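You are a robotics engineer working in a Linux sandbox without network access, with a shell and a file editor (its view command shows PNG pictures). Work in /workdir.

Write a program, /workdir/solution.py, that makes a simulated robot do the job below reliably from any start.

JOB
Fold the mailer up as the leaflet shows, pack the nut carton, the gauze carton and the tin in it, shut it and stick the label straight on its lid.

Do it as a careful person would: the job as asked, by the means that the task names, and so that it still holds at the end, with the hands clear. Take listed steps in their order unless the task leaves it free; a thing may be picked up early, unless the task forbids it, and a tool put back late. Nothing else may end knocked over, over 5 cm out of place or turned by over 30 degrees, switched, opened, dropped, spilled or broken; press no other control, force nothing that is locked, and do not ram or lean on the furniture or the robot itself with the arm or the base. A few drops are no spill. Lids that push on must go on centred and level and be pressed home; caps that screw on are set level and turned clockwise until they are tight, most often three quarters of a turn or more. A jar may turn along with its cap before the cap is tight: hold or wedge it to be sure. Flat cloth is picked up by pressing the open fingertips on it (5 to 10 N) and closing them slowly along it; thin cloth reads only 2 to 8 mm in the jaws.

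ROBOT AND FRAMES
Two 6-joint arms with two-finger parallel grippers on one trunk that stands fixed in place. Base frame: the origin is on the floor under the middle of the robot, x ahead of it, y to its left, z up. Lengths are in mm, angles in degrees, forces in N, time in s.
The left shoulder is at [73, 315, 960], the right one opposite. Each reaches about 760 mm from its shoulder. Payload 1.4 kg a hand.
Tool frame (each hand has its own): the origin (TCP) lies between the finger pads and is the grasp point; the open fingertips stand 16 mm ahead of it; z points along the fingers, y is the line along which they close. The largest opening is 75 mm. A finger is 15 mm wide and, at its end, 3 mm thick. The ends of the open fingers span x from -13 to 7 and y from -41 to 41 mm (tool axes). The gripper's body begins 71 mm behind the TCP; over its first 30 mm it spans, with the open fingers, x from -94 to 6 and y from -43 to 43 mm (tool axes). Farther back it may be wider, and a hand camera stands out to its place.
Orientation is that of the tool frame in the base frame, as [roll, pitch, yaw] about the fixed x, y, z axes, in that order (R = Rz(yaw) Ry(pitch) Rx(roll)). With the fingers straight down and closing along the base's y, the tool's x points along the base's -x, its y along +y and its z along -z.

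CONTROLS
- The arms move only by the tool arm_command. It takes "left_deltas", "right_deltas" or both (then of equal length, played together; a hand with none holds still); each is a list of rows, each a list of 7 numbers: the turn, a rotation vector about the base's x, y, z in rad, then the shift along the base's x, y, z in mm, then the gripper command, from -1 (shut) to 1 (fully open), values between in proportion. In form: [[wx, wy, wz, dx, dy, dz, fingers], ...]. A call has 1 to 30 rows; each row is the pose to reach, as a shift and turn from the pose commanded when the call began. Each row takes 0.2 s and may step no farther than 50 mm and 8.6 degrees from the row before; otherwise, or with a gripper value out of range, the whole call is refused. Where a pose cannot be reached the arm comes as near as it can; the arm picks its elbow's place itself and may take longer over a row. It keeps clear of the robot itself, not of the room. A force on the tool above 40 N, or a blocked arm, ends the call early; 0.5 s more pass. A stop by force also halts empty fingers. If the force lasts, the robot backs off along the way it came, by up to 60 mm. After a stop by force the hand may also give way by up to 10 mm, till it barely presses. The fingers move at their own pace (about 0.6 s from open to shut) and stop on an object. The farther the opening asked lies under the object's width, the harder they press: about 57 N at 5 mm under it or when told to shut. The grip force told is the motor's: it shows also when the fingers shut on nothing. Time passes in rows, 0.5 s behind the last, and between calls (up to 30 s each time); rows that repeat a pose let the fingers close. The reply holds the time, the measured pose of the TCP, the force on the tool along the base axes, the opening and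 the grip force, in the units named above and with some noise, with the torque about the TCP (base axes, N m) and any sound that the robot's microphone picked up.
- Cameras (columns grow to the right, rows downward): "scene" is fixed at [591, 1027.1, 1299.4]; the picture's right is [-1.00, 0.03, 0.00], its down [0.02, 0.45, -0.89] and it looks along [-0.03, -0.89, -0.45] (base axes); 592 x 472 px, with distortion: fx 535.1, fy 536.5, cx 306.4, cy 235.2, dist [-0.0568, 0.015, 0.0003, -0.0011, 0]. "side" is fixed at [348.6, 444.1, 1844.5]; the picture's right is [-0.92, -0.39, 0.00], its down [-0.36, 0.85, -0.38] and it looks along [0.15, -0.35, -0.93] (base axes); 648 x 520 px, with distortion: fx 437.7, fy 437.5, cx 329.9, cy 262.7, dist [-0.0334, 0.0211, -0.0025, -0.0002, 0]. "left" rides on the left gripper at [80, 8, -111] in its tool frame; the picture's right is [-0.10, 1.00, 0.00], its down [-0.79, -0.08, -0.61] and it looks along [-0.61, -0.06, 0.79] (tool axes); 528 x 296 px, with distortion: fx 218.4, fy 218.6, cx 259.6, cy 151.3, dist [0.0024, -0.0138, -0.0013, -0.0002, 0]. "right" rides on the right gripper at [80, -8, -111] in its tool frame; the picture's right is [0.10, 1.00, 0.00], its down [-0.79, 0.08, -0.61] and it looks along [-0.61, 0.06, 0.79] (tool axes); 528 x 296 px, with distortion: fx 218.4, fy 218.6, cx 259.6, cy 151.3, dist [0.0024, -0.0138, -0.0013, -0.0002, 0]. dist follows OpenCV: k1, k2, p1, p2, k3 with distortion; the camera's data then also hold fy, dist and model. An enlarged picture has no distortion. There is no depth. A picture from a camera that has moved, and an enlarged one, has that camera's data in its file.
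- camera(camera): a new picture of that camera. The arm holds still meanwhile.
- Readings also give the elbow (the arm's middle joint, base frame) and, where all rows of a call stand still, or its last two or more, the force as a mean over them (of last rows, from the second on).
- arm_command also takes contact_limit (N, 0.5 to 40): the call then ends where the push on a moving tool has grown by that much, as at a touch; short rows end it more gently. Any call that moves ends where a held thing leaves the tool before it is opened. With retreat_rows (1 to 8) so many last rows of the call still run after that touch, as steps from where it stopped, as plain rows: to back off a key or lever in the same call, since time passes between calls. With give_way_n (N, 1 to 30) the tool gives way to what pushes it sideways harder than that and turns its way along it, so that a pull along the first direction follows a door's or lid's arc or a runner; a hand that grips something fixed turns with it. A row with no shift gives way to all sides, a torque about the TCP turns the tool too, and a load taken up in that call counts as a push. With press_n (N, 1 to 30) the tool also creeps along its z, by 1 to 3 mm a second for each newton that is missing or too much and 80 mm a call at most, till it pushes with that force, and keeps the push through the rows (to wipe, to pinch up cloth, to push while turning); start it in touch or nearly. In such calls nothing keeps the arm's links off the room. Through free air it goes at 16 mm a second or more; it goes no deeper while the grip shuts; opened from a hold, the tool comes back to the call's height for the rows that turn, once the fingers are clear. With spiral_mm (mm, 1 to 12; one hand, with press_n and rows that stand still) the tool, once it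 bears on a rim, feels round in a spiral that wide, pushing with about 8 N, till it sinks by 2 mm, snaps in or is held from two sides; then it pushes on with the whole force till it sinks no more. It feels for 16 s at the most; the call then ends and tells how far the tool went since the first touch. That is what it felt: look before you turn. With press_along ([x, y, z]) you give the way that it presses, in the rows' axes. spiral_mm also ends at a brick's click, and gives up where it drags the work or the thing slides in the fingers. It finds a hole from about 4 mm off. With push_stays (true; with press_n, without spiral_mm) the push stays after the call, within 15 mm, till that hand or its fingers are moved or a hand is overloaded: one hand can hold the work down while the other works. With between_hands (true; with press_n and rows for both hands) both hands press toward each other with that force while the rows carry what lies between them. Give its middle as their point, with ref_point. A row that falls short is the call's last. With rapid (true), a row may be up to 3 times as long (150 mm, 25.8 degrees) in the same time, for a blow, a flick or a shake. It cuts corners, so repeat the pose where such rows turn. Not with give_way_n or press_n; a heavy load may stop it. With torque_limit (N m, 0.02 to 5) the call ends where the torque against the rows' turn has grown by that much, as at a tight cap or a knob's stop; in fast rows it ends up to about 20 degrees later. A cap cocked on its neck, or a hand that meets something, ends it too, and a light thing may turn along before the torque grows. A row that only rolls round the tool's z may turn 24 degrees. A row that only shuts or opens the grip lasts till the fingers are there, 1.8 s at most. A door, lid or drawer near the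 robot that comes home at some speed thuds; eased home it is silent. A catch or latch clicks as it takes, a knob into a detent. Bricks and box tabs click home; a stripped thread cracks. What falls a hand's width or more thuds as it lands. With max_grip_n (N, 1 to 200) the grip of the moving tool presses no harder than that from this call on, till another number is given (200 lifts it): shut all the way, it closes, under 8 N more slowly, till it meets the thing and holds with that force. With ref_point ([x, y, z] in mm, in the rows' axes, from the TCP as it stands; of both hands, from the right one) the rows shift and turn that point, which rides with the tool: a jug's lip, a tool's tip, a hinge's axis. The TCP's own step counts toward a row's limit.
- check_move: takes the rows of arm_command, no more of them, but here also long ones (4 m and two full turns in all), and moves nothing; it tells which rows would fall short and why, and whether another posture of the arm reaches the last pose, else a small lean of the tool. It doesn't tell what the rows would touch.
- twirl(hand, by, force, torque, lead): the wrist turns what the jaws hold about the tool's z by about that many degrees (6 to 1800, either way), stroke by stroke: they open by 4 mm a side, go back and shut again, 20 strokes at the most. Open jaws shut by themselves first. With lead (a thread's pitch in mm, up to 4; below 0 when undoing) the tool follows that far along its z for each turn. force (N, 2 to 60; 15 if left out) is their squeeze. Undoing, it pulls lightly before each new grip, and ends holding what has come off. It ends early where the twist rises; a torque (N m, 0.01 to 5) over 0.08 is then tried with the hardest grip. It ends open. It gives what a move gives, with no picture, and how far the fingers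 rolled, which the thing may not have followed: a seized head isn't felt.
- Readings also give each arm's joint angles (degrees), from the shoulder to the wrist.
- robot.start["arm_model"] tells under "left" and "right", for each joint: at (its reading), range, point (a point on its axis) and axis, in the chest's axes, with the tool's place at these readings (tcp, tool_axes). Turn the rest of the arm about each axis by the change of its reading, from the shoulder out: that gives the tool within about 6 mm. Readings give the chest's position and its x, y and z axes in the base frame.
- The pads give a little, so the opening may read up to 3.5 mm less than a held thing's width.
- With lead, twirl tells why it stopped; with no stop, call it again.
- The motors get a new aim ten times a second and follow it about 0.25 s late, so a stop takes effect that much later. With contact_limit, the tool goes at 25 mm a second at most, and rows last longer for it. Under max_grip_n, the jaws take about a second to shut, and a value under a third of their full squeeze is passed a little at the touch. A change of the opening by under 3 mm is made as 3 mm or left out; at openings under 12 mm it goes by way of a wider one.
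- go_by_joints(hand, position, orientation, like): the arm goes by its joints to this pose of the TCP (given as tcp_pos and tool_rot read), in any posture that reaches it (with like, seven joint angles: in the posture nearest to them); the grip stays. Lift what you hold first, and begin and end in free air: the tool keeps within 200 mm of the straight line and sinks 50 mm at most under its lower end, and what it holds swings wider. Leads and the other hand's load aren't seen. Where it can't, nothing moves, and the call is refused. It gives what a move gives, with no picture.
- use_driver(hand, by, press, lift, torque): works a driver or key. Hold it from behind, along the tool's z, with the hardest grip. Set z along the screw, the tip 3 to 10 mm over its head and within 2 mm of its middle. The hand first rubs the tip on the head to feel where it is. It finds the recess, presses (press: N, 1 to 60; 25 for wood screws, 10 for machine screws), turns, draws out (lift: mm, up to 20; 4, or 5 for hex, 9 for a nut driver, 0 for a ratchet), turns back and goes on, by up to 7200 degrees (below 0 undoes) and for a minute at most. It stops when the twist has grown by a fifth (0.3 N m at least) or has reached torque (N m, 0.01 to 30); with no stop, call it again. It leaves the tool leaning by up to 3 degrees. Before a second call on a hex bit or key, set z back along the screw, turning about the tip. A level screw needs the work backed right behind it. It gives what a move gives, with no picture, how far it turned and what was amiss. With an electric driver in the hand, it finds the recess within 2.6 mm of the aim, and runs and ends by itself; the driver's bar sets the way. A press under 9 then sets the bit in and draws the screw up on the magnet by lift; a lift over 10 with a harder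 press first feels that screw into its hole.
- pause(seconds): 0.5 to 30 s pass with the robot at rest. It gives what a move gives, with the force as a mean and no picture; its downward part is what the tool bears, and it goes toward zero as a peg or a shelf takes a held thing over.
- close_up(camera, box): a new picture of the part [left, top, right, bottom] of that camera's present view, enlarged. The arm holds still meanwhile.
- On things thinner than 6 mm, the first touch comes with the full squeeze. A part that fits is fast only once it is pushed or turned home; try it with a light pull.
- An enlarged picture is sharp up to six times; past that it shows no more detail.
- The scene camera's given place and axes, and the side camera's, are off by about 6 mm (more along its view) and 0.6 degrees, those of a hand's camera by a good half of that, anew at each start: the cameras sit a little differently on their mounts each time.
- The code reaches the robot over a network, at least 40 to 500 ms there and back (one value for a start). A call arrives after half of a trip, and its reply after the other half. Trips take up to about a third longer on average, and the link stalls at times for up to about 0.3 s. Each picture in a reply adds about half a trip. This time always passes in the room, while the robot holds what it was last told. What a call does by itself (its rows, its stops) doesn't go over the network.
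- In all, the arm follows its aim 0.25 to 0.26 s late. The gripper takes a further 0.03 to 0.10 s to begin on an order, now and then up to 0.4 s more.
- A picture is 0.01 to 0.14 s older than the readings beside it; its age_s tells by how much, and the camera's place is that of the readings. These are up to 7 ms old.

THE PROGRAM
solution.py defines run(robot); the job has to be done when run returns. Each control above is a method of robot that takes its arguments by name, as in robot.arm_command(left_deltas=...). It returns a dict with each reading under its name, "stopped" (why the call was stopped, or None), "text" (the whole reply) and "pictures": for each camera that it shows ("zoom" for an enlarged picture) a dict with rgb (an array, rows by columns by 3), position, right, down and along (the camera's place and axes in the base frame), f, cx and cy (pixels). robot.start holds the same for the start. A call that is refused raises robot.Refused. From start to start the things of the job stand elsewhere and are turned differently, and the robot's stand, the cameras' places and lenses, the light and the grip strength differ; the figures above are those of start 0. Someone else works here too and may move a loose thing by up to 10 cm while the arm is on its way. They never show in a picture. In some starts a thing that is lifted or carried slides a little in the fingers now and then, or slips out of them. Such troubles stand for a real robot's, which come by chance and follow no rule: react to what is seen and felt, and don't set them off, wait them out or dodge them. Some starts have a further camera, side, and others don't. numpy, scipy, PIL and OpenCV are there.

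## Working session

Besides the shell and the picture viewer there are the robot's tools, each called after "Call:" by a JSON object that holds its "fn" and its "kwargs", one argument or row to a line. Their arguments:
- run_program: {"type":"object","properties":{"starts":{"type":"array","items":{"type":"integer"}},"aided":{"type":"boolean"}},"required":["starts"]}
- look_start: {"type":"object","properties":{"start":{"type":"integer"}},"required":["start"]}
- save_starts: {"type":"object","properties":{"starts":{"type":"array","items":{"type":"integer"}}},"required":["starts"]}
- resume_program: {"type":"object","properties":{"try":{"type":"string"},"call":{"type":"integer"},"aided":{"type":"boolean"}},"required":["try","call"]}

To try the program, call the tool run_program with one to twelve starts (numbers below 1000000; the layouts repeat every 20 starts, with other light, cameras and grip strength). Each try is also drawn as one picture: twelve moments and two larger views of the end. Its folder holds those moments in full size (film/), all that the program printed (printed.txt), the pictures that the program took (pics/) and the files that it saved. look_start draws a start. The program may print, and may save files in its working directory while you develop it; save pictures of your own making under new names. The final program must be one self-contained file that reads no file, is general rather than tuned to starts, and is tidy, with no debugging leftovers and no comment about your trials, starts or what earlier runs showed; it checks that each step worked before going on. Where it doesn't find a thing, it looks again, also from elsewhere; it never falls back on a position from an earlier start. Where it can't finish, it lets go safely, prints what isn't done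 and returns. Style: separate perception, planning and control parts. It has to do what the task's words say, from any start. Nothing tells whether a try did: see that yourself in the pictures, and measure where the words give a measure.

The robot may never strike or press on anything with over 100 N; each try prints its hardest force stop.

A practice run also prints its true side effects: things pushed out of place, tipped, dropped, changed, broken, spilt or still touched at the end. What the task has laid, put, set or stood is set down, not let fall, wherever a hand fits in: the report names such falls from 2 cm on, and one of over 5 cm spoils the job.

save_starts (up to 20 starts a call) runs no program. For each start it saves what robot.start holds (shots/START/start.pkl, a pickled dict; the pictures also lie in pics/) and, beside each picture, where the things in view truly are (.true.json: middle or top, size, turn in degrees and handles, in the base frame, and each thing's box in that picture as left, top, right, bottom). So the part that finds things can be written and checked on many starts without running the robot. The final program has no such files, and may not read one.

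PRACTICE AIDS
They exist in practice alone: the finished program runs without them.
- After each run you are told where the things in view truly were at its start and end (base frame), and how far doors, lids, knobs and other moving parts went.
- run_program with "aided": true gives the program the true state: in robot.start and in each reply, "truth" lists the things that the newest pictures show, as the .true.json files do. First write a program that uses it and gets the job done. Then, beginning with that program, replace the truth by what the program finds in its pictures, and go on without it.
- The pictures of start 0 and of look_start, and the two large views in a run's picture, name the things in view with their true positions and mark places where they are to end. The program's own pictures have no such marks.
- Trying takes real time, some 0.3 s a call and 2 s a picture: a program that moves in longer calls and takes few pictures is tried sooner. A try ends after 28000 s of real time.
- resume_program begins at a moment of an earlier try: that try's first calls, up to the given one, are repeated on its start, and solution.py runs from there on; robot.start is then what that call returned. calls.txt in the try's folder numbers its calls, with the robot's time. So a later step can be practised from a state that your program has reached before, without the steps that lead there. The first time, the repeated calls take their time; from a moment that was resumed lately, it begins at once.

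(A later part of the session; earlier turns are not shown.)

```bash
cd /workdir && python3 - <<'E'
exec(open('/tmp/sub.py').read())
sub('model',"ITEMS = {'gauze carton': (52, 44), 'tin': (48, 48), 'nut carton': (42, 72)}","ITEMS = {'nut carton': (42, 72), 'gauze carton': (44, 52), 'tin': (48, 48)}")
put('plan','packing','''
WAYS_IN = ((26, -18), (30, -10), (34, -3), (38, 5))


def packing(world, name, pose, x):
    """The fingers take an item, which stands in this pose, by its sides and set it on the mailer's floor."""
    (width, length), floor = ITEMS[name], world.ground @ frame(p=CARD * UP)

    def path(lean, y, more, turn):
        take = pose @ frame(rot(UP, turn)) @ reaching_in(lean + more, 0, min(0, y + 44 - length / 2))
        put = floor @ reaching_in(lean, x, y)
        return [Goal(frame(p=up * UP) @ P, width + wider, snug=4) for P, up, wider in
                ((take, 45, 22), (take, 20, 22), (take, 0, 22), (take, 50, 0), (put, 90, 0), (put, 24, 0), (put, 0, 7))]
    turns = range(0, 360, 30) if name == 'tin' else (0, 180)
    return [(more / 3, *way, more, turn) for way, more, turn in product(WAYS_IN, (0, 7, 14), turns)], path


def shoving(world, start, end):
    """The shut fingers go along the mailer's floor from one x to another."""
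    def path(lean, y):
        track = ((start, 30), (start, 7), (end, 7), (end - 6 * np.sign(end), 7), (start, 40), (start, 95))
        return [Goal(world.ground @ frame(p=z * UP) @ reaching_in(lean, x, y), 0, snug=4) for x, z in track]
    return path
''')
put('plan','shoving','')
sub('plan','''        put = floor @ reaching_in(lean, x, y)
        return [Goal(frame(p=up * UP) @ P, width + wider, snug=4) for P, up, wider in
                ((take, 45, 22), (take, 20, 22), (take, 0, 22), (take, 50, 0), (put, 90, 0), (put, 24, 0), (put, 0, 7))]
''','''        put, start, end = (floor @ reaching_in(lean, side * x, y) for x in (19, 10 - width / 2, 72 - width))
        goals = [(take, up, width + 22) for up in (45, 20, 0)] + [(take, 50, width)]
        goals += [(put, 90, width), (put, 24, width), (put, 0, width + 7)]
        goals += [(start, 24, 0), (start, 5, 0), (end, 5, 0), (start, 24, 0), (start, 90, 0)]
        return [Goal(frame(p=up * UP) @ P, gap, snug=4) for P, up, gap in goals]
''')
sub('plan','''def packing(world, name, pose, x):
    """The fingers take an item, which stands in this pose, by its sides and set it on the mailer's floor."""''','''def packing(world, name, pose, side):
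    """The fingers take an item, which stands in this pose, by its sides, set it on the mailer's floor and, shut, shove
    it to this side."""''')
put('job','pack','''
    def pack(self, hand, name, pose, side):
        rig = self.rig
        work = self.plan(hand, packing(self.world, name, pose, side))
        self.travel(hand, work[0])
        rig.move({hand: work[1:2]}, speed=12)
        rig.settle(hand)
        rig.move({hand: work[2:3]}, speed=5)
        self.trace(f'grip {rig.grip(hand, 0, ITEM_GRIP)}', hand)
        self.planner.laden.add(hand)
        rig.move({hand: [work[3].pose]}, speed=12)
        self.travel(hand, Goal(work[4].pose, 0))
        rig.move({hand: [work[5].pose]}, speed=8)
        rig.settle(hand)
        rig.move({hand: [work[6].pose]}, speed=4)
        self.trace(f'set {rig.opening(hand)}', hand)
        rig.grip(hand, work[6].gap)
        self.planner.laden.remove(hand)
        rig.move({hand: [work[5].pose]}, speed=6)
        if side:
            rig.grip(hand, 0)
            rig.move({hand: work[7:-1]}, speed=4)
        rig.move({hand: work[-1:]}, speed=8)
''')
sub('plan','''    def path(R):
        pose, touch = placed(R, apply(F, (k * x, y, CARD / 2))), tuple(carried_by(panel))''','''    def path(R, inward):
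        pose, touch = placed(R, apply(F, (k * (x - inward), y, CARD / 2))), tuple(carried_by(panel))''')
sub('plan','''    return fan(facing(along, F[:3, 2]), swings=range(-15, 16, 5), weights=(0, 5, 0)), path
''','''    turns = fan(facing(along, F[:3, 2]), swings=range(-15, 16, 5), weights=(0, 5, 0))
    return [(cost + inward / 12, R, inward) for cost, R in turns for inward in (0, 12, 24, 36)], path
''')
E
cat /tmp/s.py - > /tmp/e.py <<'E'
@guarded
def run(robot):
    w,r,j=setup(robot);ck,look=tools(w,r,j);h='left'
    def items(): print('   ',[(n[:3],apply(inverse(w.ground),r.truth[n]['centre']+vec(4,0,0)).round().tolist(),round(wrap(r.truth[n]['yaw']-w.x[5],180))) for n in ITEMS if n in r.truth])
    j.shift(h,flat_frame(392,20,-88));j.release(h);look("left")
    for n,p,spot in (('nut carton',(613,330,164),-1),('gauze carton',(541,351,164),1),('tin',(466,372,0),0)):
        j.pack(h,n,flat_frame(*p,TABLE+BOARD),spot);items()
        r.say('packed',[]);r.snap('side',w=120)
    look('left');ck('packed')
    j.grasp(h,'front',[dict(front=88)]);j.turn('right','wingR',146);look('right');j.release(h);look('left')
    j.grasp('right','front',[dict(front=88)]);j.turn(h,'wingL',146);look('left');j.release('right');look('right');ck('wings')
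E
./mk.sh 063 box < /tmp/e.py; ./fk.sh
```

```text
resume 063_start1 call ['335', '861.1'] 861.1
plan 0s z[-0.6  0.2 -0.8] x[ 0.7 -0.2 -0.6] g64 z[ 0.   0.6 -0.8] x[ 0.  -0.8 -0.6] g49
    []
plan 0s z[-0.6  0.2 -0.8] x[ 0.7 -0.2 -0.6] g66 z[ 0.   0.6 -0.8] x[ 0.  -0.8 -0.6] g51
    []
plan 0s z[-0.6  0.  -0.8] x[ 0.8 -0.  -0.6] g70 z[ 0.   0.6 -0.8] x[ 0.  -0.8 -0.6] g55
    []
plan 0s z[ 0.5  0.  -0.8] x[-0.8  0.  -0.5] g36 z[ 0.5  0.  -0.8] x[-0.8  0.  -0.5] g36
plan 0s z[-0.3  0.3 -0.9] x[-0.9 -0.2  0.3] g0 z[-0.6  0.3 -0.7] x[-0.8 -0.3  0.5] g0
plan 0s z[-0.6  0.  -0.8] x[ 0.8  0.  -0.6] g36 z[-0.6  0.  -0.8] x[ 0.8  0.  -0.6] g36
plan 0s z[ 0.4  0.2 -0.9] x[0.9 0.  0.4] g0 z[ 0.6  0.3 -0.7] x[ 0.8 -0.3  0.5] g0
calls 108 sim 299.39999999999986 cpu 2.51847767829895
```

Call:
{"fn": "resume_program", "kwargs": {
  "try": "063_start1",
  "call": 335,
  "aided": true
}}

```text
start 1: the program ran to its end; ended at 1180 s after 131 calls; force stops 0; side effects: none; picture: runs/066_start1/film.png
truly, at the start (base frame, mm): mailer middle [404.0, -60.0, 741.0], turned -97.0 degrees; nut carton middle [609.0, 330.0, 758.0], turned 74.0 degrees; mailer inside top [408.0, -60.0, 743.0], turned -97.0 degrees; gauze carton middle [537.0, 351.0, 758.0], turned 74.0 degrees; tin middle [462.0, 372.0, 758.0], turned 74.0 degrees; label middle [484.0, -322.0, 815.0], turned -72.0 degrees; mailer right inner wall middle [379.0, -259.0, 741.0], turned to 0.0 degrees (shut 90.0, open 0.0); mailer right wall top middle [384.0, -222.0, 741.0], turned to 0.0 degrees (shut 90.0, open 0.0); label feeder middle [522.0, -309.0, 777.0], turned -72.0 degrees; mailer right outer wall middle [388.0, -183.0, 741.0], turned to -0.0 degrees (shut 90.0, open 0.0); mailer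 right front ear middle [303.0, -157.0, 741.0], turned to -0.0 degrees (shut 90.0, open 0.0); mailer right back ear middle [478.0, -179.0, 741.0], turned to 0.0 degrees (shut 90.0, open 0.0); order parts board middle [537.0, 351.0, 745.0], turned 74.0 degrees; mailer right lid wing middle [567.0, -184.0, 741.0], turned to 0.0 degrees (shut 90.0, open 0.0); mailer front wall middle [315.0, -49.0, 741.0], turned to 0.0 degrees (shut 90.0, open 0.0)
truly, at the end (base frame, mm): mailer middle [394.0, 25.0, 741.0], turned -87.0 degrees; nut carton middle [390.0, 62.0, 751.0], turned 6.0 degrees; mailer inside top [398.0, 25.0, 743.0], turned -87.0 degrees; gauze carton middle [376.0, -33.0, 751.0], turned 3.0 degrees; tin middle [397.0, 16.0, 751.0], turned -16.0 degrees; label middle [484.0, -322.0, 815.0], turned -72.0 degrees; mailer right lid wing middle [428.0, -51.0, 865.0], turned to 87.0 degrees (shut 90.0, open 0.0); mailer left lid wing middle [420.0, 106.0, 865.0], turned to 85.1 degrees (shut 90.0, open 0.0); mailer tuck flap middle [453.0, 28.0, 949.0], turned to 0.5 degrees (shut 90.0, open 0.0); mailer right wall top middle [398.0, -60.0, 813.0], turned to 80.8 degrees (shut 90.0, open 0.0); order parts board middle [537.0, 351.0, 745.0], turned 74.0 degrees; mailer left wall top middle [389.0, 110.0, 813.0], turned to 80.2 degrees (shut 90.0, open 0.0); mailer right front ear middle [367.0, -61.0, 776.0], turned to 89.5 degrees (shut 90.0, open 0.0); mailer lid middle [450.0, 28.0, 865.0], turned to -1.4 degrees (shut 90.0, open 0.0); mailer right outer wall middle [398.0, -63.0, 777.0], turned to 89.7 degrees (shut 90.0, open 0.0); mailer right inner wall middle [398.0, -56.0, 779.0], turned to 98.6 degrees (shut 90.0, open 0.0)
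truly, parts that move: mailer right inner wall turns from 90 (shut) to 0 (open) degrees: 0 at the start, 0 to 99.4 on the way, 98.6 at the end; mailer right wall top turns from 90 (shut) to 0 (open) degrees: 0 at the start, 0 to 80.8 on the way, 80.8 at the end; mailer right outer wall turns from 90 (shut) to 0 (open) degrees: -0 at the start, -0 to 89.7 on the way, 89.7 at the end; mailer right front ear turns from 90 (shut) to 0 (open) degrees: -0 at the start, -0 to 89.5 on the way, 89.5 at the end; mailer right back ear turns from 90 (shut) to 0 (open) degrees: 0 at the start, 0 to 89.5 on the way, 89.5 at the end; mailer right lid wing turns from 90 (shut) to 0 (open) degrees: 0 at the start, 0 to 146.2 on the way, 87 at the end; mailer front wall turns from 90 (shut) to 0 (open) degrees: 0 at the start, 0 to 91.1 on the way, 88.9 at the end; mailer left inner wall turns from 90 (shut) to 0 (open) degrees: 99.3 at the start, 99.2 to 99.3 on the way, 99.2 at the end
1 12.6] e[-1. 0.7 0.9] F[-0. -1. 2.] M[-11. -2. 1.] 0 0 beL=90
set 43.2 l[18.4 -16.7 6.9] e[0.6 -1.3 -0.4] F[0. 0. 2.] M[-11. -2. 1.] 0 0
    [('nut', [-43.0, -2.0, 11.0], -88), ('gau', [47.0, -19.0, 11.0], 89), ('tin', [-349.0, 84.0, 18.0], -18)]
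packed M[-9. -2. 1.] 0 0
plan 0s z[-0.6  0.  -0.8] x[ 0.8 -0.  -0.6] g70 z[-0.   0.6 -0.8] x[-0.  -0.8 -0.6] g55
grip 47.2 l[-347.8 84.5 11.3] e[-0.7 0. 2.2] F[1. 1. 2.] M[-9. -2. 1.] 0 0
set 47.2 l[1.7 6.9 19.9] e[-1.7 -1.9 -13.4] F[-0. -4. 11.] M[-9. -2. 1.] 0 0 feR=90
    [('nut', [-45.0, 1.0, 11.0], -87), ('gau', [50.0, -19.0, 11.0], 88), ('tin', [1.0, 4.0, 20.0], 73)]
packed M[-8. -2. 1.] 0 0
look M[-8. -2. 1.] 0 0
   saw [395.9  27.5 -88.2] F=93 B=90 tuck=2 feL=90 beL=90 oL=90 tL=80 iL=99 feR=90 beR=101 oR=95 tR=78 iR=96
plan 0s z[ 0.7 -0.  -0.7] x[-0.7 -0.  -0.7] g36 z[ 0.7 -0.  -0.7] x[-0.7 -0.  -0.7] g36
grip 2.6 l[-29.4 -50. 40.4] e[0.3 -1.8 -2.3] F[0. 3. -0.] M[2. -3. 2.] 0 1 F=91
plan 0s z[-0.3  0.3 -0.9] x[-0.9 -0.4  0.2] g0 z[-0.3  0.5 -0.8] x[-0.9 -0.4  0.2] g0
wingR r[137.1 39.5 131.6] e[-4.4 -2. 0.3] F[2. 5. 0.] M[2. -3. 4.] 0 2 wR=14
wingR r[91.4 4.4 127.9] e[-1.9 0.2 3.2] F[5. -4. 0.] M[2. -3. 3.] 0 1 wR=89 F=89 lid=2
wingR r[44.1 26.5 130.9] e[-0.8 -1.8 -0.4] F[-1. 3. 0.] M[2. -3. 1.] 1 0 wR=145 lid=-3
peak r[43.3 28.6 132.9] e[-0. -3.9 -2.4] F[-1. 3. -1.] M[2. -3. 1.] 1 0
look M[2. -3. 2.] 1 0
   saw [396.5  24.1 -87.6] F=91 B=90 lid=-2 feL=90 beL=90 oL=89 tL=80 iL=99 feR=90 beR=101 oR=90 tR=81 iR=99 wR=90
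look M[-1. -3. 1.] 1 0 wR=87
   saw [397.   23.7 -87.4] F=93 B=90 feL=90 beL=90 oL=89 tL=80 iL=99 feR=89 beR=100 oR=91 tR=81 iR=99 wR=86
plan 4s z[-0.5 -0.1 -0.9] x[ 0.9 -0.  -0.5] g36 z[-0.5 -0.1 -0.9] x[ 0.9 -0.  -0.5] g36
grip 2.3 r[6.1 -50.3 39.7] e[-0.1 -1.4 0.3] F[-2. 4. -1.] M[-2. -3. 2.] 0 1 F=91
plan 0s z[ 0.4  0.2 -0.9] x[0.9 0.  0.4] g0 z[ 0.8  0.  -0.7] x[ 0.6 -0.2  0.7] g0
wingL l[-135.9 38. 131.8] e[2.9 -0.8 -0.8] F[-1. 6. 0.] M[-1. -3. 3.] 0 1 wL=12
wingL l[-90.9 6.5 125.9] e[2.8 -0.6 3.8] F[-1. 1. 1.] M[-1. -3. 3.] 0 1 wL=80
wingL l[-43.1 28.9 125.2] e[2.5 -2.5 2.7] F[-1. -5. 0.] M[-1. -3. 1.] 0 0 F=88 wL=143
peak l[-43. 29.4 125.6] e[2.3 -3. 2.3] F[-2. -4. 1.] M[-1. -3. 1.] 0 0
look M[-1. -3. 2.] 0 0
   saw [397.5  23.8 -87.2] F=91 B=91 lid=-3 feL=90 beL=90 oL=91 tL=80 iL=99 wL=89 feR=90 beR=100 oR=90 tR=81 iR=98 wR=86
look M[-1. -3. 1.] 0 0 wL=85 lid=-1
   saw [398.1  24.2 -87.2] F=92 B=90 lid=-3 feL=90 beL=90 oL=91 tL=80 iL=98 wL=86 feR=90 beR=100 oR=90 tR=81 iR=99 wR=89
```

```bash
cd /workdir && ./hd.sh
```

```text
look M[-3. -2. 1.] 0 0 tL=80 oL=90 iL=99 tR=80 F=89
   saw [393.3  20.8 -88.1] F=89 B=88 tuck=2 feL=90 beL=90 oL=90 tL=80 iL=99 feR=90 beR=101 oR=93 tR=80 iR=97
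plan 0s z[-0.6  0.2 -0.8] x[ 0.7 -0.2 -0.6] g64 z[-0.   0.6 -0.8] x[-0.  -0.8 -0.6] g49
grip 41.9 l[-302.5 229.2 10.6] e[0.9 0.8 2.9] F[-0. -4. 1.] M[-2. -3. 1.] 0 0 oR=90 beR=90 iR=99
set 41.9 l[-21. 1.5 4.6] e[2. 3.5 1.9] F[-0. -1. 4.] M[-2. -3. 1.] 0 0 B=90 feL=90
    [('nut', [-45.0, -1.0, 11.0], -88), ('gau', [-325.0, 159.0, 18.0], -18), ('tin', [-349.0, 84.0, 18.0], -18)]
packed M[-11. -2. 1.] 0 0
plan 0s z[-0.4  0.1 -0.9] x[ 0.9 -0.3 -0.4] g66 z[-0.   0.4 -0.9] x[ 0.  -0.9 -0.4] g51
grip 43.2 l[-324. 158.1 12.6] e[-1. 0.7 0.9] F[-0. -1. 2.] M[-11. -2. 1.] 0 0 beL=90
set 43.2 l[18.4 -16.7 6.9] e[0.6 -1.3
```

View /workdir/runs/066_start1/mont0.jpg

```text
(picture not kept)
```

```bash
cd /workdir
cat /tmp/s.py - > /tmp/e.py <<'E'
@guarded
def run(robot):
    w,r,j=setup(robot);ck,look=tools(w,r,j);h,o='left','right'
    hold=j.plan(o,pressing(w,o,-85*SIDE[o],20,74,0,10,35,[dict(lid=a) for a in (0,45,88)]))[:3]
    j.hold(o,hold);j.trace('hold',o)
    work=j.plan(h,closing(w,h,CLOSING))
    j.travel(h,work[0])
    for i,g in enumerate(work[1:]):
        r.move({h:[g]},speed=6)
        if i>3: j.trace(f"{g.folds['lid']},{g.folds['tuck']}",h)
        if i>4 : r.snap(at=(0,0,80),w=150)
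    ck('tucked')
E
./mk.sh 066 wings < /tmp/e.py; ./fk.sh
```

```text
resume 066_start1 call ['466', '1180.1'] 1180.1
plan 0s z[-0.6 -0.  -0.8] x[ 0. -1. -0.] g0 z[-0.6 -0.  -0.8] x[ 0. -1. -0.] g0
plan 0s z[ 0.4  0.1 -0.9] x[-0.1 -1.  -0.2] g0 z[ 0.2  0.4 -0.9] x[-0.5 -0.7 -0.5] g0
calls 27 sim 55.000000000000014 cpu 1.1959054470062256
```

Call:
{"fn": "resume_program", "kwargs": {
  "try": "066_start1",
  "call": 466,
  "aided": true
}}

```text
start 1: the program ran to its end; ended at 1236 s after 40 calls; force stops 0; side effects: parcel flap is still touched; parcel right roll is still touched; picture: runs/067_start1/film.png
truly, at the start (base frame, mm): mailer middle [404.0, -60.0, 741.0], turned -97.0 degrees; nut carton middle [609.0, 330.0, 758.0], turned 74.0 degrees; mailer inside top [408.0, -60.0, 743.0], turned -97.0 degrees; gauze carton middle [537.0, 351.0, 758.0], turned 74.0 degrees; tin middle [462.0, 372.0, 758.0], turned 74.0 degrees; label middle [484.0, -322.0, 815.0], turned -72.0 degrees; mailer right inner wall middle [379.0, -259.0, 741.0], turned to 0.0 degrees (shut 90.0, open 0.0); mailer right wall top middle [384.0, -222.0, 741.0], turned to 0.0 degrees (shut 90.0, open 0.0); label feeder middle [522.0, -309.0, 777.0], turned -72.0 degrees; mailer right outer wall middle [388.0, -183.0, 741.0], turned to -0.0 degrees (shut 90.0, open 0.0); mailer right front ear middle [303.0, -157.0, 741.0], turned to -0.0 degrees (shut 90.0, open 0.0); mailer right back ear middle [478.0, -179.0, 741.0], turned to 0.0 degrees (shut 90.0, open 0.0); order parts board middle [537.0, 351.0, 745.0], turned 74.0 degrees; mailer right lid wing middle [567.0, -184.0, 741.0], turned to 0.0 degrees (shut 90.0, open 0.0); mailer front wall middle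 [315.0, -49.0, 741.0], turned to 0.0 degrees (shut 90.0, open 0.0)
truly, at the end (base frame, mm): mailer middle [398.0, 27.0, 741.0], turned -89.0 degrees; nut carton middle [396.0, 64.0, 751.0], turned 4.0 degrees; gauze carton middle [378.0, -30.0, 751.0], turned 1.0 degrees; tin middle [401.0, 18.0, 751.0], turned -18.0 degrees; label middle [484.0, -322.0, 815.0], turned -72.0 degrees; mailer right wall top middle [399.0, -58.0, 813.0], turned to 80.8 degrees (shut 90.0, open 0.0); mailer tuck flap middle [321.0, 26.0, 841.0], turned to 32.3 degrees (shut 90.0, open 0.0); mailer right lid wing middle [394.0, -51.0, 806.0], turned to 89.1 degrees (shut 90.0, open 0.0); mailer right back ear middle [428.0, -58.0, 775.0], turned to 90.0 degrees (shut 90.0, open 0.0); mailer right outer wall middle [399.0, -61.0, 777.0], turned to 90.3 degrees (shut 90.0, open 0.0); mailer right inner wall middle [399.0, -54.0, 779.0], turned to 98.5 degrees (shut 90.0, open 0.0); mailer right front ear middle [369.0, -58.0, 776.0], turned to 90.0 degrees (shut 90.0, open 0.0); mailer front wall middle [343.0, 26.0, 777.0], turned to 89.5 degrees (shut 90.0, open 0.0); mailer lid middle [401.0, 27.0, 830.0], turned to 68.9 degrees (shut 90.0, open 0.0); mailer back wall middle [451.0, 28.0, 777.0], turned to 91.1 degrees (shut 90.0, open 0.0); mailer left lid wing middle [392.0, 104.0, 806.0], turned to 88.8 degrees (shut 90.0, open 0.0)
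truly, parts that move: mailer right inner wall turns from 90 (shut) to 0 (open) degrees: 0 at the start, 0 to 99.4 on the way, 98.5 at the end; mailer right wall top turns from 90 (shut) to 0 (open) degrees: 0 at the start, 0 to 80.8 on the way, 80.8 at the end; mailer right outer wall turns from 90 (shut) to 0 (open) degrees: -0 at the start, -0 to 90.3 on the way, 90.3 at the end; mailer right front ear turns from 90 (shut) to 0 (open) degrees: -0 at the start, -0 to 90 on the way, 90 at the end; mailer right back ear turns from 90 (shut) to 0 (open) degrees: 0 at the start, 0 to 90 on the way, 90 at the end; mailer right lid wing turns from 90 (shut) to 0 (open) degrees: 0 at the start, 0 to 146.2 on the way, 89.1 at the end; mailer front wall turns from 90 (shut) to 0 (open) degrees: 0 at the start, 0 to 91.1 on the way, 89.5 at the end; mailer left inner wall turns from 90 (shut) to 0 (open) degrees: 99.3 at the start, 99.2 to 99.3 on the way, 99.2 at the end
plan 0s z[-0.6 -0.  -0.8] x[ 0. -1. -0.] g0 z[-0.6 -0.  -0.8] x[ 0. -1. -0.] g0
hold r[87. 18.5 70.8] e[-2. 1.5 3.2] F[0. -0. 13.] M[-1. -4. 1.] 0 0 tR=81 wR=87 beR=90 oR=90 iR=99 B=89 F=89 wL=85
plan 0s z[ 0.4  0.1 -0.9] x[-0.1 -1.  -0.2] g0 z[ 0.2  0.4 -0.9] x[-0.5 -0.7 -0.5] g0
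40,0 l[8.8 -34.4 187.7] e[0.4 -3.4 -2.5] F[2. 4. 2.] M[-1. -4. 1.] 0 0 tuck=4 wR=89 lid=36 B=91 wL=88
55,0 l[8.8 -62.1 160. ] e[0.8 -1.9 -2.3] F[2. 3. 2.] M[-1. -4. 1.] 0 0 lid=51
70,0 l[8.3 -79.1 127.8] e[1.5 -3. -3.6] F[1. 3. 1.] M[-1. -4. 1.] 0 0 feR=90 lid=66
88,0 l[7.9 -87.7 82.7] e[2. -3.8 -3.2] F[-3. 1. 8.] M[-1. -4. 1.] 0 0 tuck=22 lid=79
88,24 l[-2.2 -96.3 45. ] e[11.2 -1.2 15.3] F[-1. -2. 2.] M[-1. -4. 1.] 0 0 tuck=60
86,44 l[7.2 -94.3 49.3] e[1.8 2.8 3. ] F[-1. -5. 2.] M[-1. -4. 1.] 0 0
82,61 l[9.5 -88.9 51.7] e[-1.5 5.2 -0.6] F[0. -2. -2.] M[-1. -4. 1.] 0 0
77,73 l[7.1 -85.4 51.5] e[-0.1 8.2 4.5] F[-4. -5. 1.] M[-2. -3. 2.] -1 0
68,85 l[6.8 -77.5 67.8] e[0.2 7. 2.6] F[-1. -4. -2.] M[-3. -1. 1.] -2 0 tuck=53 B=89
57,93 l[9.2 -63.1 90. ] e[-2.2 -0. -0.8] F[0. -3. -2.] M[-3. -1. 1.] -2 0 tuck=40 lid=76
46,100 l[10. -49.5 109.1] e[-3.1 -3.6 -2.7] F[-1. -1. -2.] M[-3. -1. 1.] -2 0 tuck=34 lid=69
46,118 l[8.5 -39.8 101.8] e[-1.1 -1.6 -2.2] F[-3. -4. 1.] M[-3. -1. 1.] -2 0 tuck=32 lid=75
55,118 l[8.8 -41.7 91.6] e[-2.9 -2.5 -6.9] F[-1. -4. 6.] M[-3. -1. 1.] -2 0 lid=80
64,116 l[9.1 -40.5 89.7] e[-5. -5.1 -19.7] F[0. -6. 9.] M[-3. 0. 1.] -2 0
64,116 l[10.4 -44.3 89.8] e[-6.3 -15.3 -19.9] F[3. 4. 1.] M[-3. 0. 1.] -2 0
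64,116 l[2.5 -88.4 99. ] e[-0.7 -2.1 -3.7] F[3. 1. -1.] M[-3. 0. 1.] -2 0 lid=69 B=91
```

View /workdir/runs/067_start1/mont0.jpg

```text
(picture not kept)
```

```bash
cd /workdir
python3 - <<'E'
exec(open('/tmp/o.py').read())
for X in (392,430):
  w,J=offline('063','box',(X,20,-88),front=88,back=88,lid=0,outerR=90,topR=80,innerR=99,outerL=90,topL=80,innerL=99,back_earR=90)
  room=J.planner.mailer_cloud()
  for lean in range(38,58,4):
    row=[]
    for y in range(4,30,3):
        d=[]
        for up in (0,24,60,90)[::-1]:
            P=w.ground@frame(p=(3+up)*UP)@reaching_in(lean,25,y)
            q=joints_for('left',P);fr=link_frames('left',q)
            d.append(min(hand_shape('left',58).distances(P,room).min(),*(part.distances(fr[l],room)[0] for l,part in ARM_SHAPES[1:])))
        row.append(round(min(d)))
    print(lean,row,round(J.planner.joint_room('left',q)),round(J.planner.clearance('left',q,58,room[:0],room[:0])))
E
```

```text
38 [4, 4, 4, 4, 4, 3, 2, 1, -1] 58 17
42 [3, 4, 5, 4, 3, 4, 4, 4, 3] 55 17
46 [-1, 1, 3, 4, 3, 5, 4, 4, 4] 51 8
50 [-4, -3, -3, -1, 1, 3, 4, 4, 4] 48 -3
54 [-5, -5, -5, -7, -6, -4, -3, -1, 1] 45 -14
38 [4, 4, 4, 4, 4, 3, 2, 1, -1] 60 17
42 [3, 4, 5, 4, 3, 4, 4, 4, 3] 57 17
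46 [-1, 1, 3, 4, 3, 5, 4, 4, 4] 54 8
50 [-4, -3, -3, -1, 1, 3, 4, 4, 4] 51 -3
54 [-5, -5, -5, -7, -6, -4, -3, -1, 1] 47 -14
```

```bash
cd /workdir && python3 - <<'E'
exec(open('/tmp/sub.py').read())
sub('model',"ITEMS = {'nut carton': (42, 72), 'gauze carton': (44, 52), 'tin': (48, 48)}","ITEMS = {'gauze carton': (52, 44), 'tin': (48, 48), 'nut carton': (42, 72)}")
sub('plan','WAYS_IN = ((26, -18), (30, -10), (34, -3), (38, 5))',"BERTHS = {'gauze carton': (27, 27, -11), 'tin': (29, -22, 6), 'nut carton': (-32, 2, -6)}")
put('plan','packing','''
def packing(world, name, pose):
    """The fingers take an item, which stands in this pose, by its sides and set it in its berth (x, y, and how far
    ahead of its middle it is held)."""
    width, floor, (x, y, ahead) = ITEMS[name][0], world.ground @ frame(p=CARD * UP), BERTHS[name]

    def path(lean, more, turn):
        take = pose @ frame(rot(UP, turn)) @ reaching_in(lean + more, 0, ahead)
        put, end = (floor @ reaching_in(lean, x - short * np.sign(x), y + ahead) for short in (4, 0))
        goals = [(take, up, width + 22) for up in (45, 20, 0)] + [(take, 50, width)]
        goals += [(put, up, width) for up in (90, 24, 1)] + [(end, 0, width + 6)]
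        return [Goal(frame(p=up * UP) @ P, gap, snug=6) for P, up, gap in goals]
    lean = np.interp(y + ahead, (-18, -3, 5, 17), (26, 34, 38, 40))
    turns = range(0, 360, 30) if name == 'tin' else (0, 180)
    return [(abs(off) / 4 + abs(more) / 3, lean + off, more, turn)
            for off, more, turn in product((-2, 0, 2), (-12, -6, 0, 7, 14), turns)], path
''')
put('job','pack','''
    def pack(self, hand, name, pose):
        rig = self.rig
        work = self.plan(hand, packing(self.world, name, pose))
        self.travel(hand, work[0])
        rig.move({hand: work[1:2]}, speed=12)
        rig.settle(hand)
        rig.move({hand: work[2:3]}, speed=5)
        self.trace(f'grip {rig.grip(hand, 0, ITEM_GRIP)}', hand)
        self.planner.laden.add(hand)
        rig.move({hand: [work[3].pose]}, speed=12)
        self.travel(hand, Goal(work[4].pose, 0))
        rig.move({hand: [work[5].pose]}, speed=8)
        rig.settle(hand)
        rig.move({hand: [work[6].pose, work[7].pose]}, speed=4)
        self.trace(f'set {rig.opening(hand)}', hand)
        rig.grip(hand, work[7].gap)
        self.planner.laden.remove(hand)
        rig.move({hand: [frame(p=24 * UP) @ work[7].pose, work[4].pose]}, speed=8)
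''')
sub('plan','''CLOSING = [(0, 0, 0), (12, 0, .5), (25, 0, 1), (40, 0, 1), (55, 0, 1), (70, 0, 1), (88, 0, 2), (88, 24, 8), (86, 44, 3),
           (82, 61, 2.5), (77, 73, 2.5), (68, 85, 2.5), (57, 93, 2.5), (46, 100, 2.5), (46, 118, 2.5), (55, 118, 2.5),
           (64, 116, 2.5)]''','''CLOSING = [(0, 0, 0), (12, 0, .5), (25, 0, 1), (40, 0, 1), (55, 0, 1), (70, 0, 1), (86, 0, 2), (86, 24, 5), (85, 44, 3),
           (84, 60, 2.5), (75, 45, 0), (60, 35, 0)]''')
put('plan','tucking','''
def flap_folds(y, z):
    """The folds of lid and tuck flap that bring the flap's edge to this place over the upright mailer."""
    lid, flap = 103.8, 63.4
    chord = vec(54.1 - y, z - 72.6)
    tuck = np.arccos(np.clip((chord @ chord - lid ** 2 - flap ** 2) / (2 * lid * flap), -1, 1))
    lean = np.arctan2(*chord) - np.arctan2(flap * np.sin(tuck), lid + flap * np.cos(tuck))
    return dict(back=90, lid=np.degrees(lean), tuck=np.degrees(tuck))


def tucking(world, hand):
    """The backs of the shut fingers push the tuck flap's edge towards the lid's hinge, so that the lid rises, until it
    is over the inside; there they dip behind the front wall, like a shoehorn."""
    G = world.ground
    _, y0, z0 = apply(inverse(G) @ world.panels()['tuck'], (0, 292.4, CARD / 2))
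    track = [(y0, z0)] * 3 + list(np.linspace((y0, z0), (-45, 92), 5)[1:]) + [(-36, 92), (-36, 80)]
    offs = [(-20, 50), (-12, 0)] + [(0, 0)] * (len(track) - 2)

    def path(R):
        goals = [Goal(placed(R, apply(G, (-22 * SIDE[hand], y + dy, z + dz)), FINGER_BACK), 0,
                      min(2.5, (y - y0) / 5) * G[:3, 1], flap_folds(y, z), ('tuck',), snug=3) for (y, z), (dy, dz) in zip(track, offs)]
        return goals
    return fan(aim(G[:3, :3] @ rot((1, 0, 0), 30) @ -UP, -G[:3, 1]), (-20, -10, 0, 10, 20), (-4, 0, 4), weights=(1, 20, 0))[::2], path
''')
sub('plan',"ACROSS = {","FINGER_BACK = vec(-14, 0, 1)\nACROSS = {")
E
cat /tmp/s.py - > /tmp/e.py <<'E'
@guarded
def run(robot):
    w,r,j=setup(robot);ck,look=tools(w,r,j);h,o='left','right'
    def items(): print('   ',[(n[:3],apply(inverse(w.ground),r.truth[n]['centre']+vec(4,0,0)).round().tolist(),round(wrap(r.truth[n]['yaw']-w.x[5],180))) for n in ITEMS if n in r.truth])
    j.shift(h,flat_frame(392,20,-88));j.release(h);look("left")
    for n,p in (('gauze carton',(541,351,74)),('tin',(466,372,0)),('nut carton',(613,330,164))):
        j.pack(h,n,flat_frame(*p,TABLE+BOARD));look('left')
    items();ck('packed');T=j.trace;j.trace=lambda *a:0
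    j.grasp(h,'front',[dict(front=88)]);j.turn('right','wingR',146);j.release(h);look('left')
    j.grasp('right','front',[dict(front=88)]);j.turn(h,'wingL',146);j.release('right');look('right');ck('wings');j.trace=T
    r.shots.clear()
    hold=j.plan(o,pressing(w,o,-84*SIDE[o],20,74,0,10,35,[dict(lid=a) for a in (0,45,88)]))[:3]
    j.hold(o,hold)
    j.crease(h,j.plan(h,closing(w,h,CLOSING)),'tuck');w.expect('lid',65);look(h);ck('broken')
    work=j.plan(h,tucking(w,h))
    j.travel(h,work[0])
    for i,g in enumerate(work[1:]):
        r.move({h:[g]},speed=5)
        j.trace(f"{g.folds['lid']:.0f},{g.folds['tuck']:.0f}",h);r.snap(at=(0,0,80),w=150)
    ck('tucked')
E
./mk.sh 063 box < /tmp/e.py; ./fk.sh
```

```text
resume 063_start1 call ['335', '861.1'] 861.1
plan 0s z[ 0.2  0.6 -0.8] x[-0.2 -0.7 -0.6] g74 z[ 0.2  0.6 -0.8] x[-0.2 -0.7 -0.6] g74
plan 0s z[-0.5  0.  -0.9] x[ 0.9 -0.  -0.5] g70 z[-0.5  0.  -0.9] x[ 0.9 -0.  -0.5] g70
plan 0s z[-0.6  0.2 -0.8] x[ 0.7 -0.2 -0.6] g64 z[-0.6  0.2 -0.8] x[ 0.7 -0.2 -0.6] g64
    []
plan 0s z[ 0.5  0.  -0.8] x[-0.8  0.  -0.5] g36 z[ 0.5  0.  -0.8] x[-0.8  0.  -0.5] g36
plan 0s z[-0.3  0.3 -0.9] x[-0.9 -0.2  0.3] g0 z[-0.6  0.3 -0.7] x[-0.8 -0.3  0.5] g0
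plan 0s z[-0.6  0.  -0.8] x[ 0.8  0.  -0.6] g36 z[-0.6  0.  -0.8] x[ 0.8  0.  -0.6] g36
plan 0s z[ 0.4  0.2 -0.9] x[0.9 0.  0.4] g0 z[ 0.6  0.3 -0.7] x[ 0.8 -0.3  0.5] g0
plan 0s z[-0.6 -0.  -0.8] x[ 0. -1. -0.] g0 z[-0.6 -0.  -0.8] x[ 0. -1. -0.] g0
plan 0s z[ 0.4  0.1 -0.9] x[-0.1 -1.  -0.2] g0 z[ 0.4  0.1 -0.9] x[-0.1 -1.  -0.2] g0
  why left z [ 0.   0.5 -0.9] x [ 0.  -0.9 -0.5] [joint,self,room,arms] [44.  1. -3.  1.] at [0 5 8 5] of 9 q [ 60.    6.9 118.7  39.2 116.2  58.4]
     gap 0 {'lid': (2, -3)}
  why left z [-0.2  0.5 -0.9] x [ 0.  -0.9 -0.5] [joint,self,room,arms] [31. -1. -6. -1.] at [0 4 8 4] of 9 q [ 62.2  15.3 108.5  52.3 121.3  65.7]
     gap 0 {'lid': (2, -6)}
EXC Failed('no clear pose for the left hand') [('run', 1796), ('plan', 1711), ('plan', 1562), ('_why', 1725), ('choose', 839)]
calls 111 sim 329.2 cpu 3.91900897026062
```

```bash
cd /workdir && python3 - <<'E'
exec(open('/tmp/sub.py').read())
sub('plan',"rot((1, 0, 0), 30) @ -UP","rot((1, 0, 0), 35) @ -UP")
E
./mk.sh 063 box < /tmp/e.py; ./fk.sh | tail -5
```

```text
resume 063_start1 call ['335', '861.1'] 861.1
plan 0s z[ 0.4  0.2 -0.9] x[0.9 0.  0.4] g0 z[ 0.6  0.3 -0.7] x[ 0.8 -0.3  0.5] g0
plan 0s z[-0.6 -0.  -0.8] x[ 0. -1. -0.] g0 z[-0.6 -0.  -0.8] x[ 0. -1. -0.] g0
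plan 0s z[ 0.4  0.1 -0.9] x[-0.1 -1.  -0.2] g0 z[ 0.4  0.1 -0.9] x[-0.1 -1.  -0.2] g0
plan 0s z[ 0.   0.5 -0.9] x[ 0.  -0.9 -0.5] g0 z[ 0.   0.5 -0.9] x[ 0.  -0.9 -0.5] g0
calls 120 sim 346.8 cpu 4.09355616569519
```

Call:
{"fn": "resume_program", "kwargs": {
  "try": "063_start1",
  "call": 335,
  "aided": true
}}

```text
start 1: the program ran to its end; ended at 1220 s after 151 calls; force stops 0; side effects: parcel flap is still touched; picture: runs/068_start1/film.png
truly, at the start (base frame, mm): mailer middle [404.0, -60.0, 741.0], turned -97.0 degrees; nut carton middle [609.0, 330.0, 758.0], turned 74.0 degrees; mailer inside top [408.0, -60.0, 743.0], turned -97.0 degrees; gauze carton middle [537.0, 351.0, 758.0], turned 74.0 degrees; tin middle [462.0, 372.0, 758.0], turned 74.0 degrees; label middle [484.0, -322.0, 815.0], turned -72.0 degrees; mailer right inner wall middle [379.0, -259.0, 741.0], turned to 0.0 degrees (shut 90.0, open 0.0); mailer right wall top middle [384.0, -222.0, 741.0], turned to 0.0 degrees (shut 90.0, open 0.0); label feeder middle [522.0, -309.0, 777.0], turned -72.0 degrees; mailer right outer wall middle [388.0, -183.0, 741.0], turned to -0.0 degrees (shut 90.0, open 0.0); mailer right front ear middle [303.0, -157.0, 741.0], turned to -0.0 degrees (shut 90.0, open 0.0); mailer right back ear middle [478.0, -179.0, 741.0], turned to 0.0 degrees (shut 90.0, open 0.0); order parts board middle [537.0, 351.0, 745.0], turned 74.0 degrees; mailer right lid wing middle [567.0, -184.0, 741.0], turned to 0.0 degrees (shut 90.0, open 0.0); mailer front wall middle [315.0, -49.0, 741.0], turned to 0.0 degrees (shut 90.0, open 0.0)
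truly, at the end (base frame, mm): mailer middle [476.0, 14.0, 741.0], turned -95.0 degrees; nut carton middle [472.0, 45.0, 751.0], turned -5.0 degrees; mailer inside top [480.0, 14.0, 743.0], turned -95.0 degrees; gauze carton middle [501.0, -18.0, 751.0], turned 83.0 degrees; tin middle [446.0, -12.0, 751.0], turned -22.0 degrees; label middle [484.0, -322.0, 815.0], turned -72.0 degrees; mailer right front ear middle [440.0, -68.0, 775.0], turned to 89.5 degrees (shut 90.0, open 0.0); mailer right outer wall middle [469.0, -74.0, 777.0], turned to 89.7 degrees (shut 90.0, open 0.0); mailer right inner wall middle [470.0, -67.0, 778.0], turned to 96.8 degrees (shut 90.0, open 0.0); mailer right wall top middle [469.0, -71.0, 813.0], turned to 83.1 degrees (shut 90.0, open 0.0); mailer right lid wing middle [467.0, -63.0, 820.0], turned to 88.3 degrees (shut 90.0, open 0.0); mailer front wall middle [423.0, 18.0, 777.0], turned to 90.6 degrees (shut 90.0, open 0.0); mailer tuck flap middle [414.0, 19.0, 880.0], turned to 18.7 degrees (shut 90.0, open 0.0); mailer left lid wing middle [480.0, 92.0, 820.0], turned to 88.6 degrees (shut 90.0, open 0.0); mailer lid middle [488.0, 13.0, 842.0], turned to 56.4 degrees (shut 90.0, open 0.0); mailer left wall top middle [483.0, 99.0, 813.0], turned to 80.2 degrees (shut 90.0, open 0.0)
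truly, parts that move: mailer right inner wall turns from 90 (shut) to 0 (open) degrees: 0 at the start, 0 to 99.1 on the way, 96.8 at the end; mailer right wall top turns from 90 (shut) to 0 (open) degrees: 0 at the start, 0 to 83.3 on the way, 83.1 at the end; mailer right outer wall turns from 90 (shut) to 0 (open) degrees: -0 at the start, -0 to 90.3 on the way, 89.7 at the end; mailer right front ear turns from 90 (shut) to 0 (open) degrees: -0 at the start, -0 to 90 on the way, 89.5 at the end; mailer right back ear turns from 90 (shut) to 0 (open) degrees: 0 at the start, 0 to 90.2 on the way, 89.5 at the end; mailer right lid wing turns from 90 (shut) to 0 (open) degrees: 0 at the start, 0 to 142.2 on the way, 88.3 at the end; mailer front wall turns from 90 (shut) to 0 (open) degrees: 0 at the start, 0 to 91.1 on the way, 90.6 at the end; mailer left inner wall turns from 90 (shut) to 0 (open) degrees: 99.3 at the start, 99.2 to 99.3 on the way, 99.2 at the end
-0.8] x[ 0.7 -0.2 -0.6] g64
grip 41.6 l[-300.2 221.2 9.8] e[-0.4 1. 3.7] F[-0. -3. 1.] M[-2. -5. 1.] 0 0
set 41.6 l[-29.9 -6.8 7. ] e[-2.1 2.8 -0.5] F[3. 2. -1.] M[-2. -4. 1.] 0 0
look M[-2. -4. 1.] 0 0
   saw [399.5  16.7 -88.2] F=93 B=90 tuck=2 feL=90 beL=90 oL=90 tL=80 iL=99 feR=90 beR=102 oR=88 tR=80 iR=98
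    [('gau', [25.0, 27.0, 11.0], -2), ('tin', [24.0, -27.0, 11.0], 74), ('nut', [-32.0, -3.0, 11.0], -90)]
plan 0s z[ 0.7 -0.  -0.7] x[-0.7 -0.  -0.7] g36 z[ 0.7 -0.  -0.7] x[-0.7 -0.  -0.7] g36
plan 0s z[-0.4  0.2 -0.9] x[-0.9 -0.   0.4] g0 z[-0.6  0.3 -0.7] x[-0.8 -0.3  0.5] g0
look M[-3. -4. 1.] 1 0 wR=85
   saw [399.4  17.7 -87.1] F=93 B=90 lid=-2 feL=90 beL=90 oL=89 tL=80 iL=99 feR=90 beR=101 oR=92 tR=80 iR=97 wR=84
plan 2s z[-0.5 -0.  -0.9] x[ 0.9 -0.  -0.5] g36 z[-0.5 -0.  -0.9] x[ 0.9 -0.  -0.5] g36
plan 0s z[ 0.4  0.2 -0.9] x[ 0.9 -0.2  0.3] g0 z[ 0.7  0.2 -0.6] x[ 0.6 -0.5  0.6] g0
look M[-2. -2. 1.] 0 0 wL=86
   saw [401.7  18.9 -87. ] F=93 B=90 lid=-2 feL=90 beL=90 oL=90 tL=80 iL=98 wL=86 feR=90 beR=90 oR=92 tR=80 iR=99 wR=84
plan 0s z[-0.6  0.2 -0.8] x[-0.1 -1.  -0.1] g0 z[-0.6  0.2 -0.8] x[-0.1 -1.  -0.1] g0
plan 0s z[ 0.4  0.1 -0.9] x[ 0.1 -1.  -0.1] g0 z[ 0.4  0.1 -0.9] x[ 0.1 -1.  -0.1] g0
tuck l[7.4 3.1 206.4] e[2. -6.8 -0.7] F[1. 5. 1.] M[-1. -5. 1.] 0 0 tuck=5 lid=19
tuck l[7.3 -89.9 80.1] e[2.6 -0.2 4.9] F[-1. 1. 2.] M[-1. -5. 1.] 0 0 tR=83 wR=88 iR=97 lid=85
tuck l[8.5 -86.4 58.1] e[2.6 2.5 -9.6] F[-1. -1. 7.] M[-1. -5. 1.] 0 0 tuck=34 lid=87
peak l[8.4 -85.7 57.8] e[2.7 1.9 -9.2] F[-2. -1. 6.] M[-1. -5. 1.] 0 0 F=91
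look M[-1. -5. 1.] 0 0 lid=58 tuck=18 wL=89
   saw [401.6  18.4 -86.8] F=91 B=91 lid=58 tuck=17 feL=90 beL=90 oL=91 tL=80 iL=98 wL=89 feR=90 beR=90 oR=90 tR=83 iR=97 wR=89
plan 0s z[-0.   0.6 -0.8] x[-0.  -0.8 -0.6] g0 z[-0.   0.6 -0.8] x[-0.  -0.8 -0.6] g0
64,6 l[-22.4 -120.5 112.8] e[0.4 1.6 2.4] F[0. -1. 2.] M[-2. -5. 1.] -0 0
64,6 l[-21.5 -110.2 113.7] e[-0.5 3.3 1.5] F[-2. -2. 1.] M[-2. -5. 1.] -0 0 feR=90
49,54 l[-30.6 -99.3 100.6] e[8.6 6. 2.8] F[-1. -4. 4.] M[-4. 4. 1.] -4 0 tuck=26 lid=63 B=88
44,77 l[-39.6 -88.2 86.1] e[17.6 8.3 5.7] F[-6. -7. 2.] M[-6. 16. 1.] -8 0 tuck=29 lid=67
42,95 l[-18.5 -57.6 83. ] e[-3.5 -8.7 -3. ] F[-2. -2. 0.] M[6. 50. 1.] -7 0 tuck=18 lid=59
43,110 l[-18.1 -42.7 73.7] e[-3.9 -10.1 -5.4] F[-3. -4. 2.] M[8. 60. 1.] -7 0 lid=55
41,119 l[-17.8 -32.8 74.5] e[-4.2 -11. -6.3] F[-3. -4. 1.] M[8. 69. 1.] -8 0
48,120 l[-18.9 -33.3 61.9] e[-3.1 -10.5 -5.7] F[-1. -0. 2.] M[9. 74. 1.] -8 0
```

```bash
cd /workdir && ./hd.sh | grep -v saw
```

```text
look M[-0. -1. 1.] 0 0 tL=80 oL=90 iL=99 tR=80 F=89
plan 0s z[ 0.2  0.6 -0.8] x[-0.2 -0.7 -0.6] g74 z[ 0.2  0.6 -0.8] x[-0.2 -0.7 -0.6] g74
grip 51.2 l[-332.9 143.7 12.2] e[1.2 1.7 1.3] F[-1. -0. 2.] M[-2. -3. 1.] 0 0 feL=90 oR=90
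set 51.2 l[26.7 16.2 5.8] e[0.3 -0.2 0.7] F[-4. -2. 1.] M[-1. 1. 1.] -1 0 B=90 iR=99 beR=90
look M[-1. -0. 1.] 0 0
plan 0s z[-0.4  0.  -0.9] x[ 0.9 -0.  -0.4] g70 z[-0.4  0.  -0.9] x[ 0.9 -0.  -0.4] g70
grip 46.9 l[-359. 78.3 11.2] e[0.1 -0.3 2.3] F[1. -0. 2.] M[-2. -5. 1.] 0 0
set 46.9 l[25.5 -17. 5.2] e[3.5 1. 1.3] F[-4. -3. 1.] M[-2. -5. 1.] 0 0
look M[-1. -5. 1.] 0 0
plan 0s z[-0.6  0.2 -0.8] x[ 0.7 -0.2 -0.6] g64 z[-0.6  0.2 -0.8] x[ 0.7 -0.2 -0.6] g64
grip 41.6 l[-300.2 221.2 9.8] e[-0.4 1. 3.7] F[-0. -3. 1.] M[-2. -5. 1.]
```

View /workdir/runs/068_start1/mont0.jpg

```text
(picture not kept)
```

```bash
cd /workdir
python3 - <<'E'
exec(open('/tmp/sub.py').read())
sub('plan',"'back': ('lid', 50, 200, 45)}","'back': ('lid', 50, 200, 45), 'tuck': ('tuck', 24, 250, 20)}")
s=open('src/plan.py').read();i=s.index('CLOSING = [');k=s.index('def closing');open('src/plan.py','w').write(s[:i]+s[k:])
put('plan','closing','''
def closing(world, hand, angles, force):
    """The shut fingertips stay on one spot of the lid and push it through these angles."""
    G, spot = world.ground[:3, :3], (-10 * SIDE[hand], 212)

    def stage(i, R):
        folds = dict(lid=angles[i])
        F = world.panels(**folds)['lid']
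        pose = placed(R, apply(F, (*spot, 0)), foremost(R, F[:3, 2]))
        local = apply(inverse(F) @ pose, FINGER_POINTS)
        sunk = local[off_outline('lid', local) <= 0, 2].max(initial=0)
        if sunk > (8 if angles[i] < 40 else 1):
            return []
        goal = Goal(frame(p=-sunk * F[:3, 2]) @ pose, 0, force * F[:3, 2] * (angles[i] > angles[max(0, i - 1)]), folds, ('lid', 'tuck'))
        off = [Goal(frame(p=-14 * F[:3, 2]) @ goal.pose @ frame(p=-back * UP), 0, folds=folds) for back in (0, 30)]
        return off[::-1] * (i == 0) + [goal] + off * (i == len(angles) - 1)
    turns = fan(facing(G @ (0.4 * SIDE[hand], 0.2, -1), G[:, 0]), range(-24, 25, 8), range(-24, 25, 8), range(-75, 76, 15), (.3, .1, .05))
    return turns, [partial(stage, i) for i in range(len(angles))]
''')
sub('plan',"(-22 * SIDE[hand], y + dy, z + dz)","(22 * SIDE[hand], y + dy, z + dz)")
E
cat /tmp/s.py - > /tmp/e.py <<'E'
@guarded
def run(robot):
    w,r,j=setup(robot);ck,look=tools(w,r,j);h,o='left','right'
    hold=j.plan(o,pressing(w,o,-83*SIDE[o],20,74,0,10,35,[dict(lid=a) for a in (0,45,88)]))[:3]
    j.hold(o,hold)
    work=j.plan(h,grasping(w,h,'tuck',[dict(tuck=t,lid=-t/15) for t in (0,20,40,60,80,100,120,95,70)]))
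    j.travel(h,work[0]);r.move({h:work[1:2]},speed=8);r.settle(h);print(r.grip(h,0,40))
    for i in (3,5,7):
        r.move({h:work[i:i+2]},speed=5,turn=4);j.trace('flap',h)
    r.wait(10);r.move({h:work[9:]},speed=5,turn=4);j.release(h);look(h);ck('flap')
    j.crease(h,j.plan(h,closing(w,h,[w.folds['lid'],12,25,40,55,70,78,62,48],2.5)),'lid');look(h);ck('broken')
    work=j.plan(h,tucking(w,h))
    j.travel(h,work[0])
    for i,g in enumerate(work[1:]):
        r.move({h:[g]},speed=5)
        j.trace(f"{g.folds['lid']:.0f},{g.folds['tuck']:.0f}",h);r.snap(at=(0,0,80),w=150)
    ck('tucked')
E
sed -i 's/;j.release(h);look(h);ck(.flap.)/;j.release(h);w.expect("tuck",68);look(h);ck("flap")/' /tmp/e.py
./mk.sh 068 wings < /tmp/e.py; ./fk.sh
```

```text
resume 068_start1 call ['450', '1147.0'] 1147.0
plan 0s z[-0.6  0.2 -0.8] x[-0.1 -1.  -0.1] g0 z[-0.6  0.2 -0.8] x[-0.1 -1.  -0.1] g0
  why left z [0.6 0.8 0.3] x [-0.8  0.5  0.2] [joint,self,room,arms] [-37.   0.   0.   0.] at [8 7 7 7] of 11 q [  45.8   65.1  130.1 -123.3  101.2 -106.6]
     gap 0 {}
  why left z [0.6 0.8 0.3] x [-0.8  0.5  0.2] [joint,self,room,arms] [-39.  -1.  -1.  -1.] at [8 8 8 8] of 11 q [  44.3   65.1  132.1 -125.3   99.8 -106.1]
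     gap 0 {'front': (8, 1)}
EXC Failed('no clear pose for the left hand') [('run', 1782), ('plan', 1706), ('plan', 1557), ('_why', 1720), ('choose', 839)]
calls 6 sim 10.799999999999999 cpu 1.4431254863739014
```

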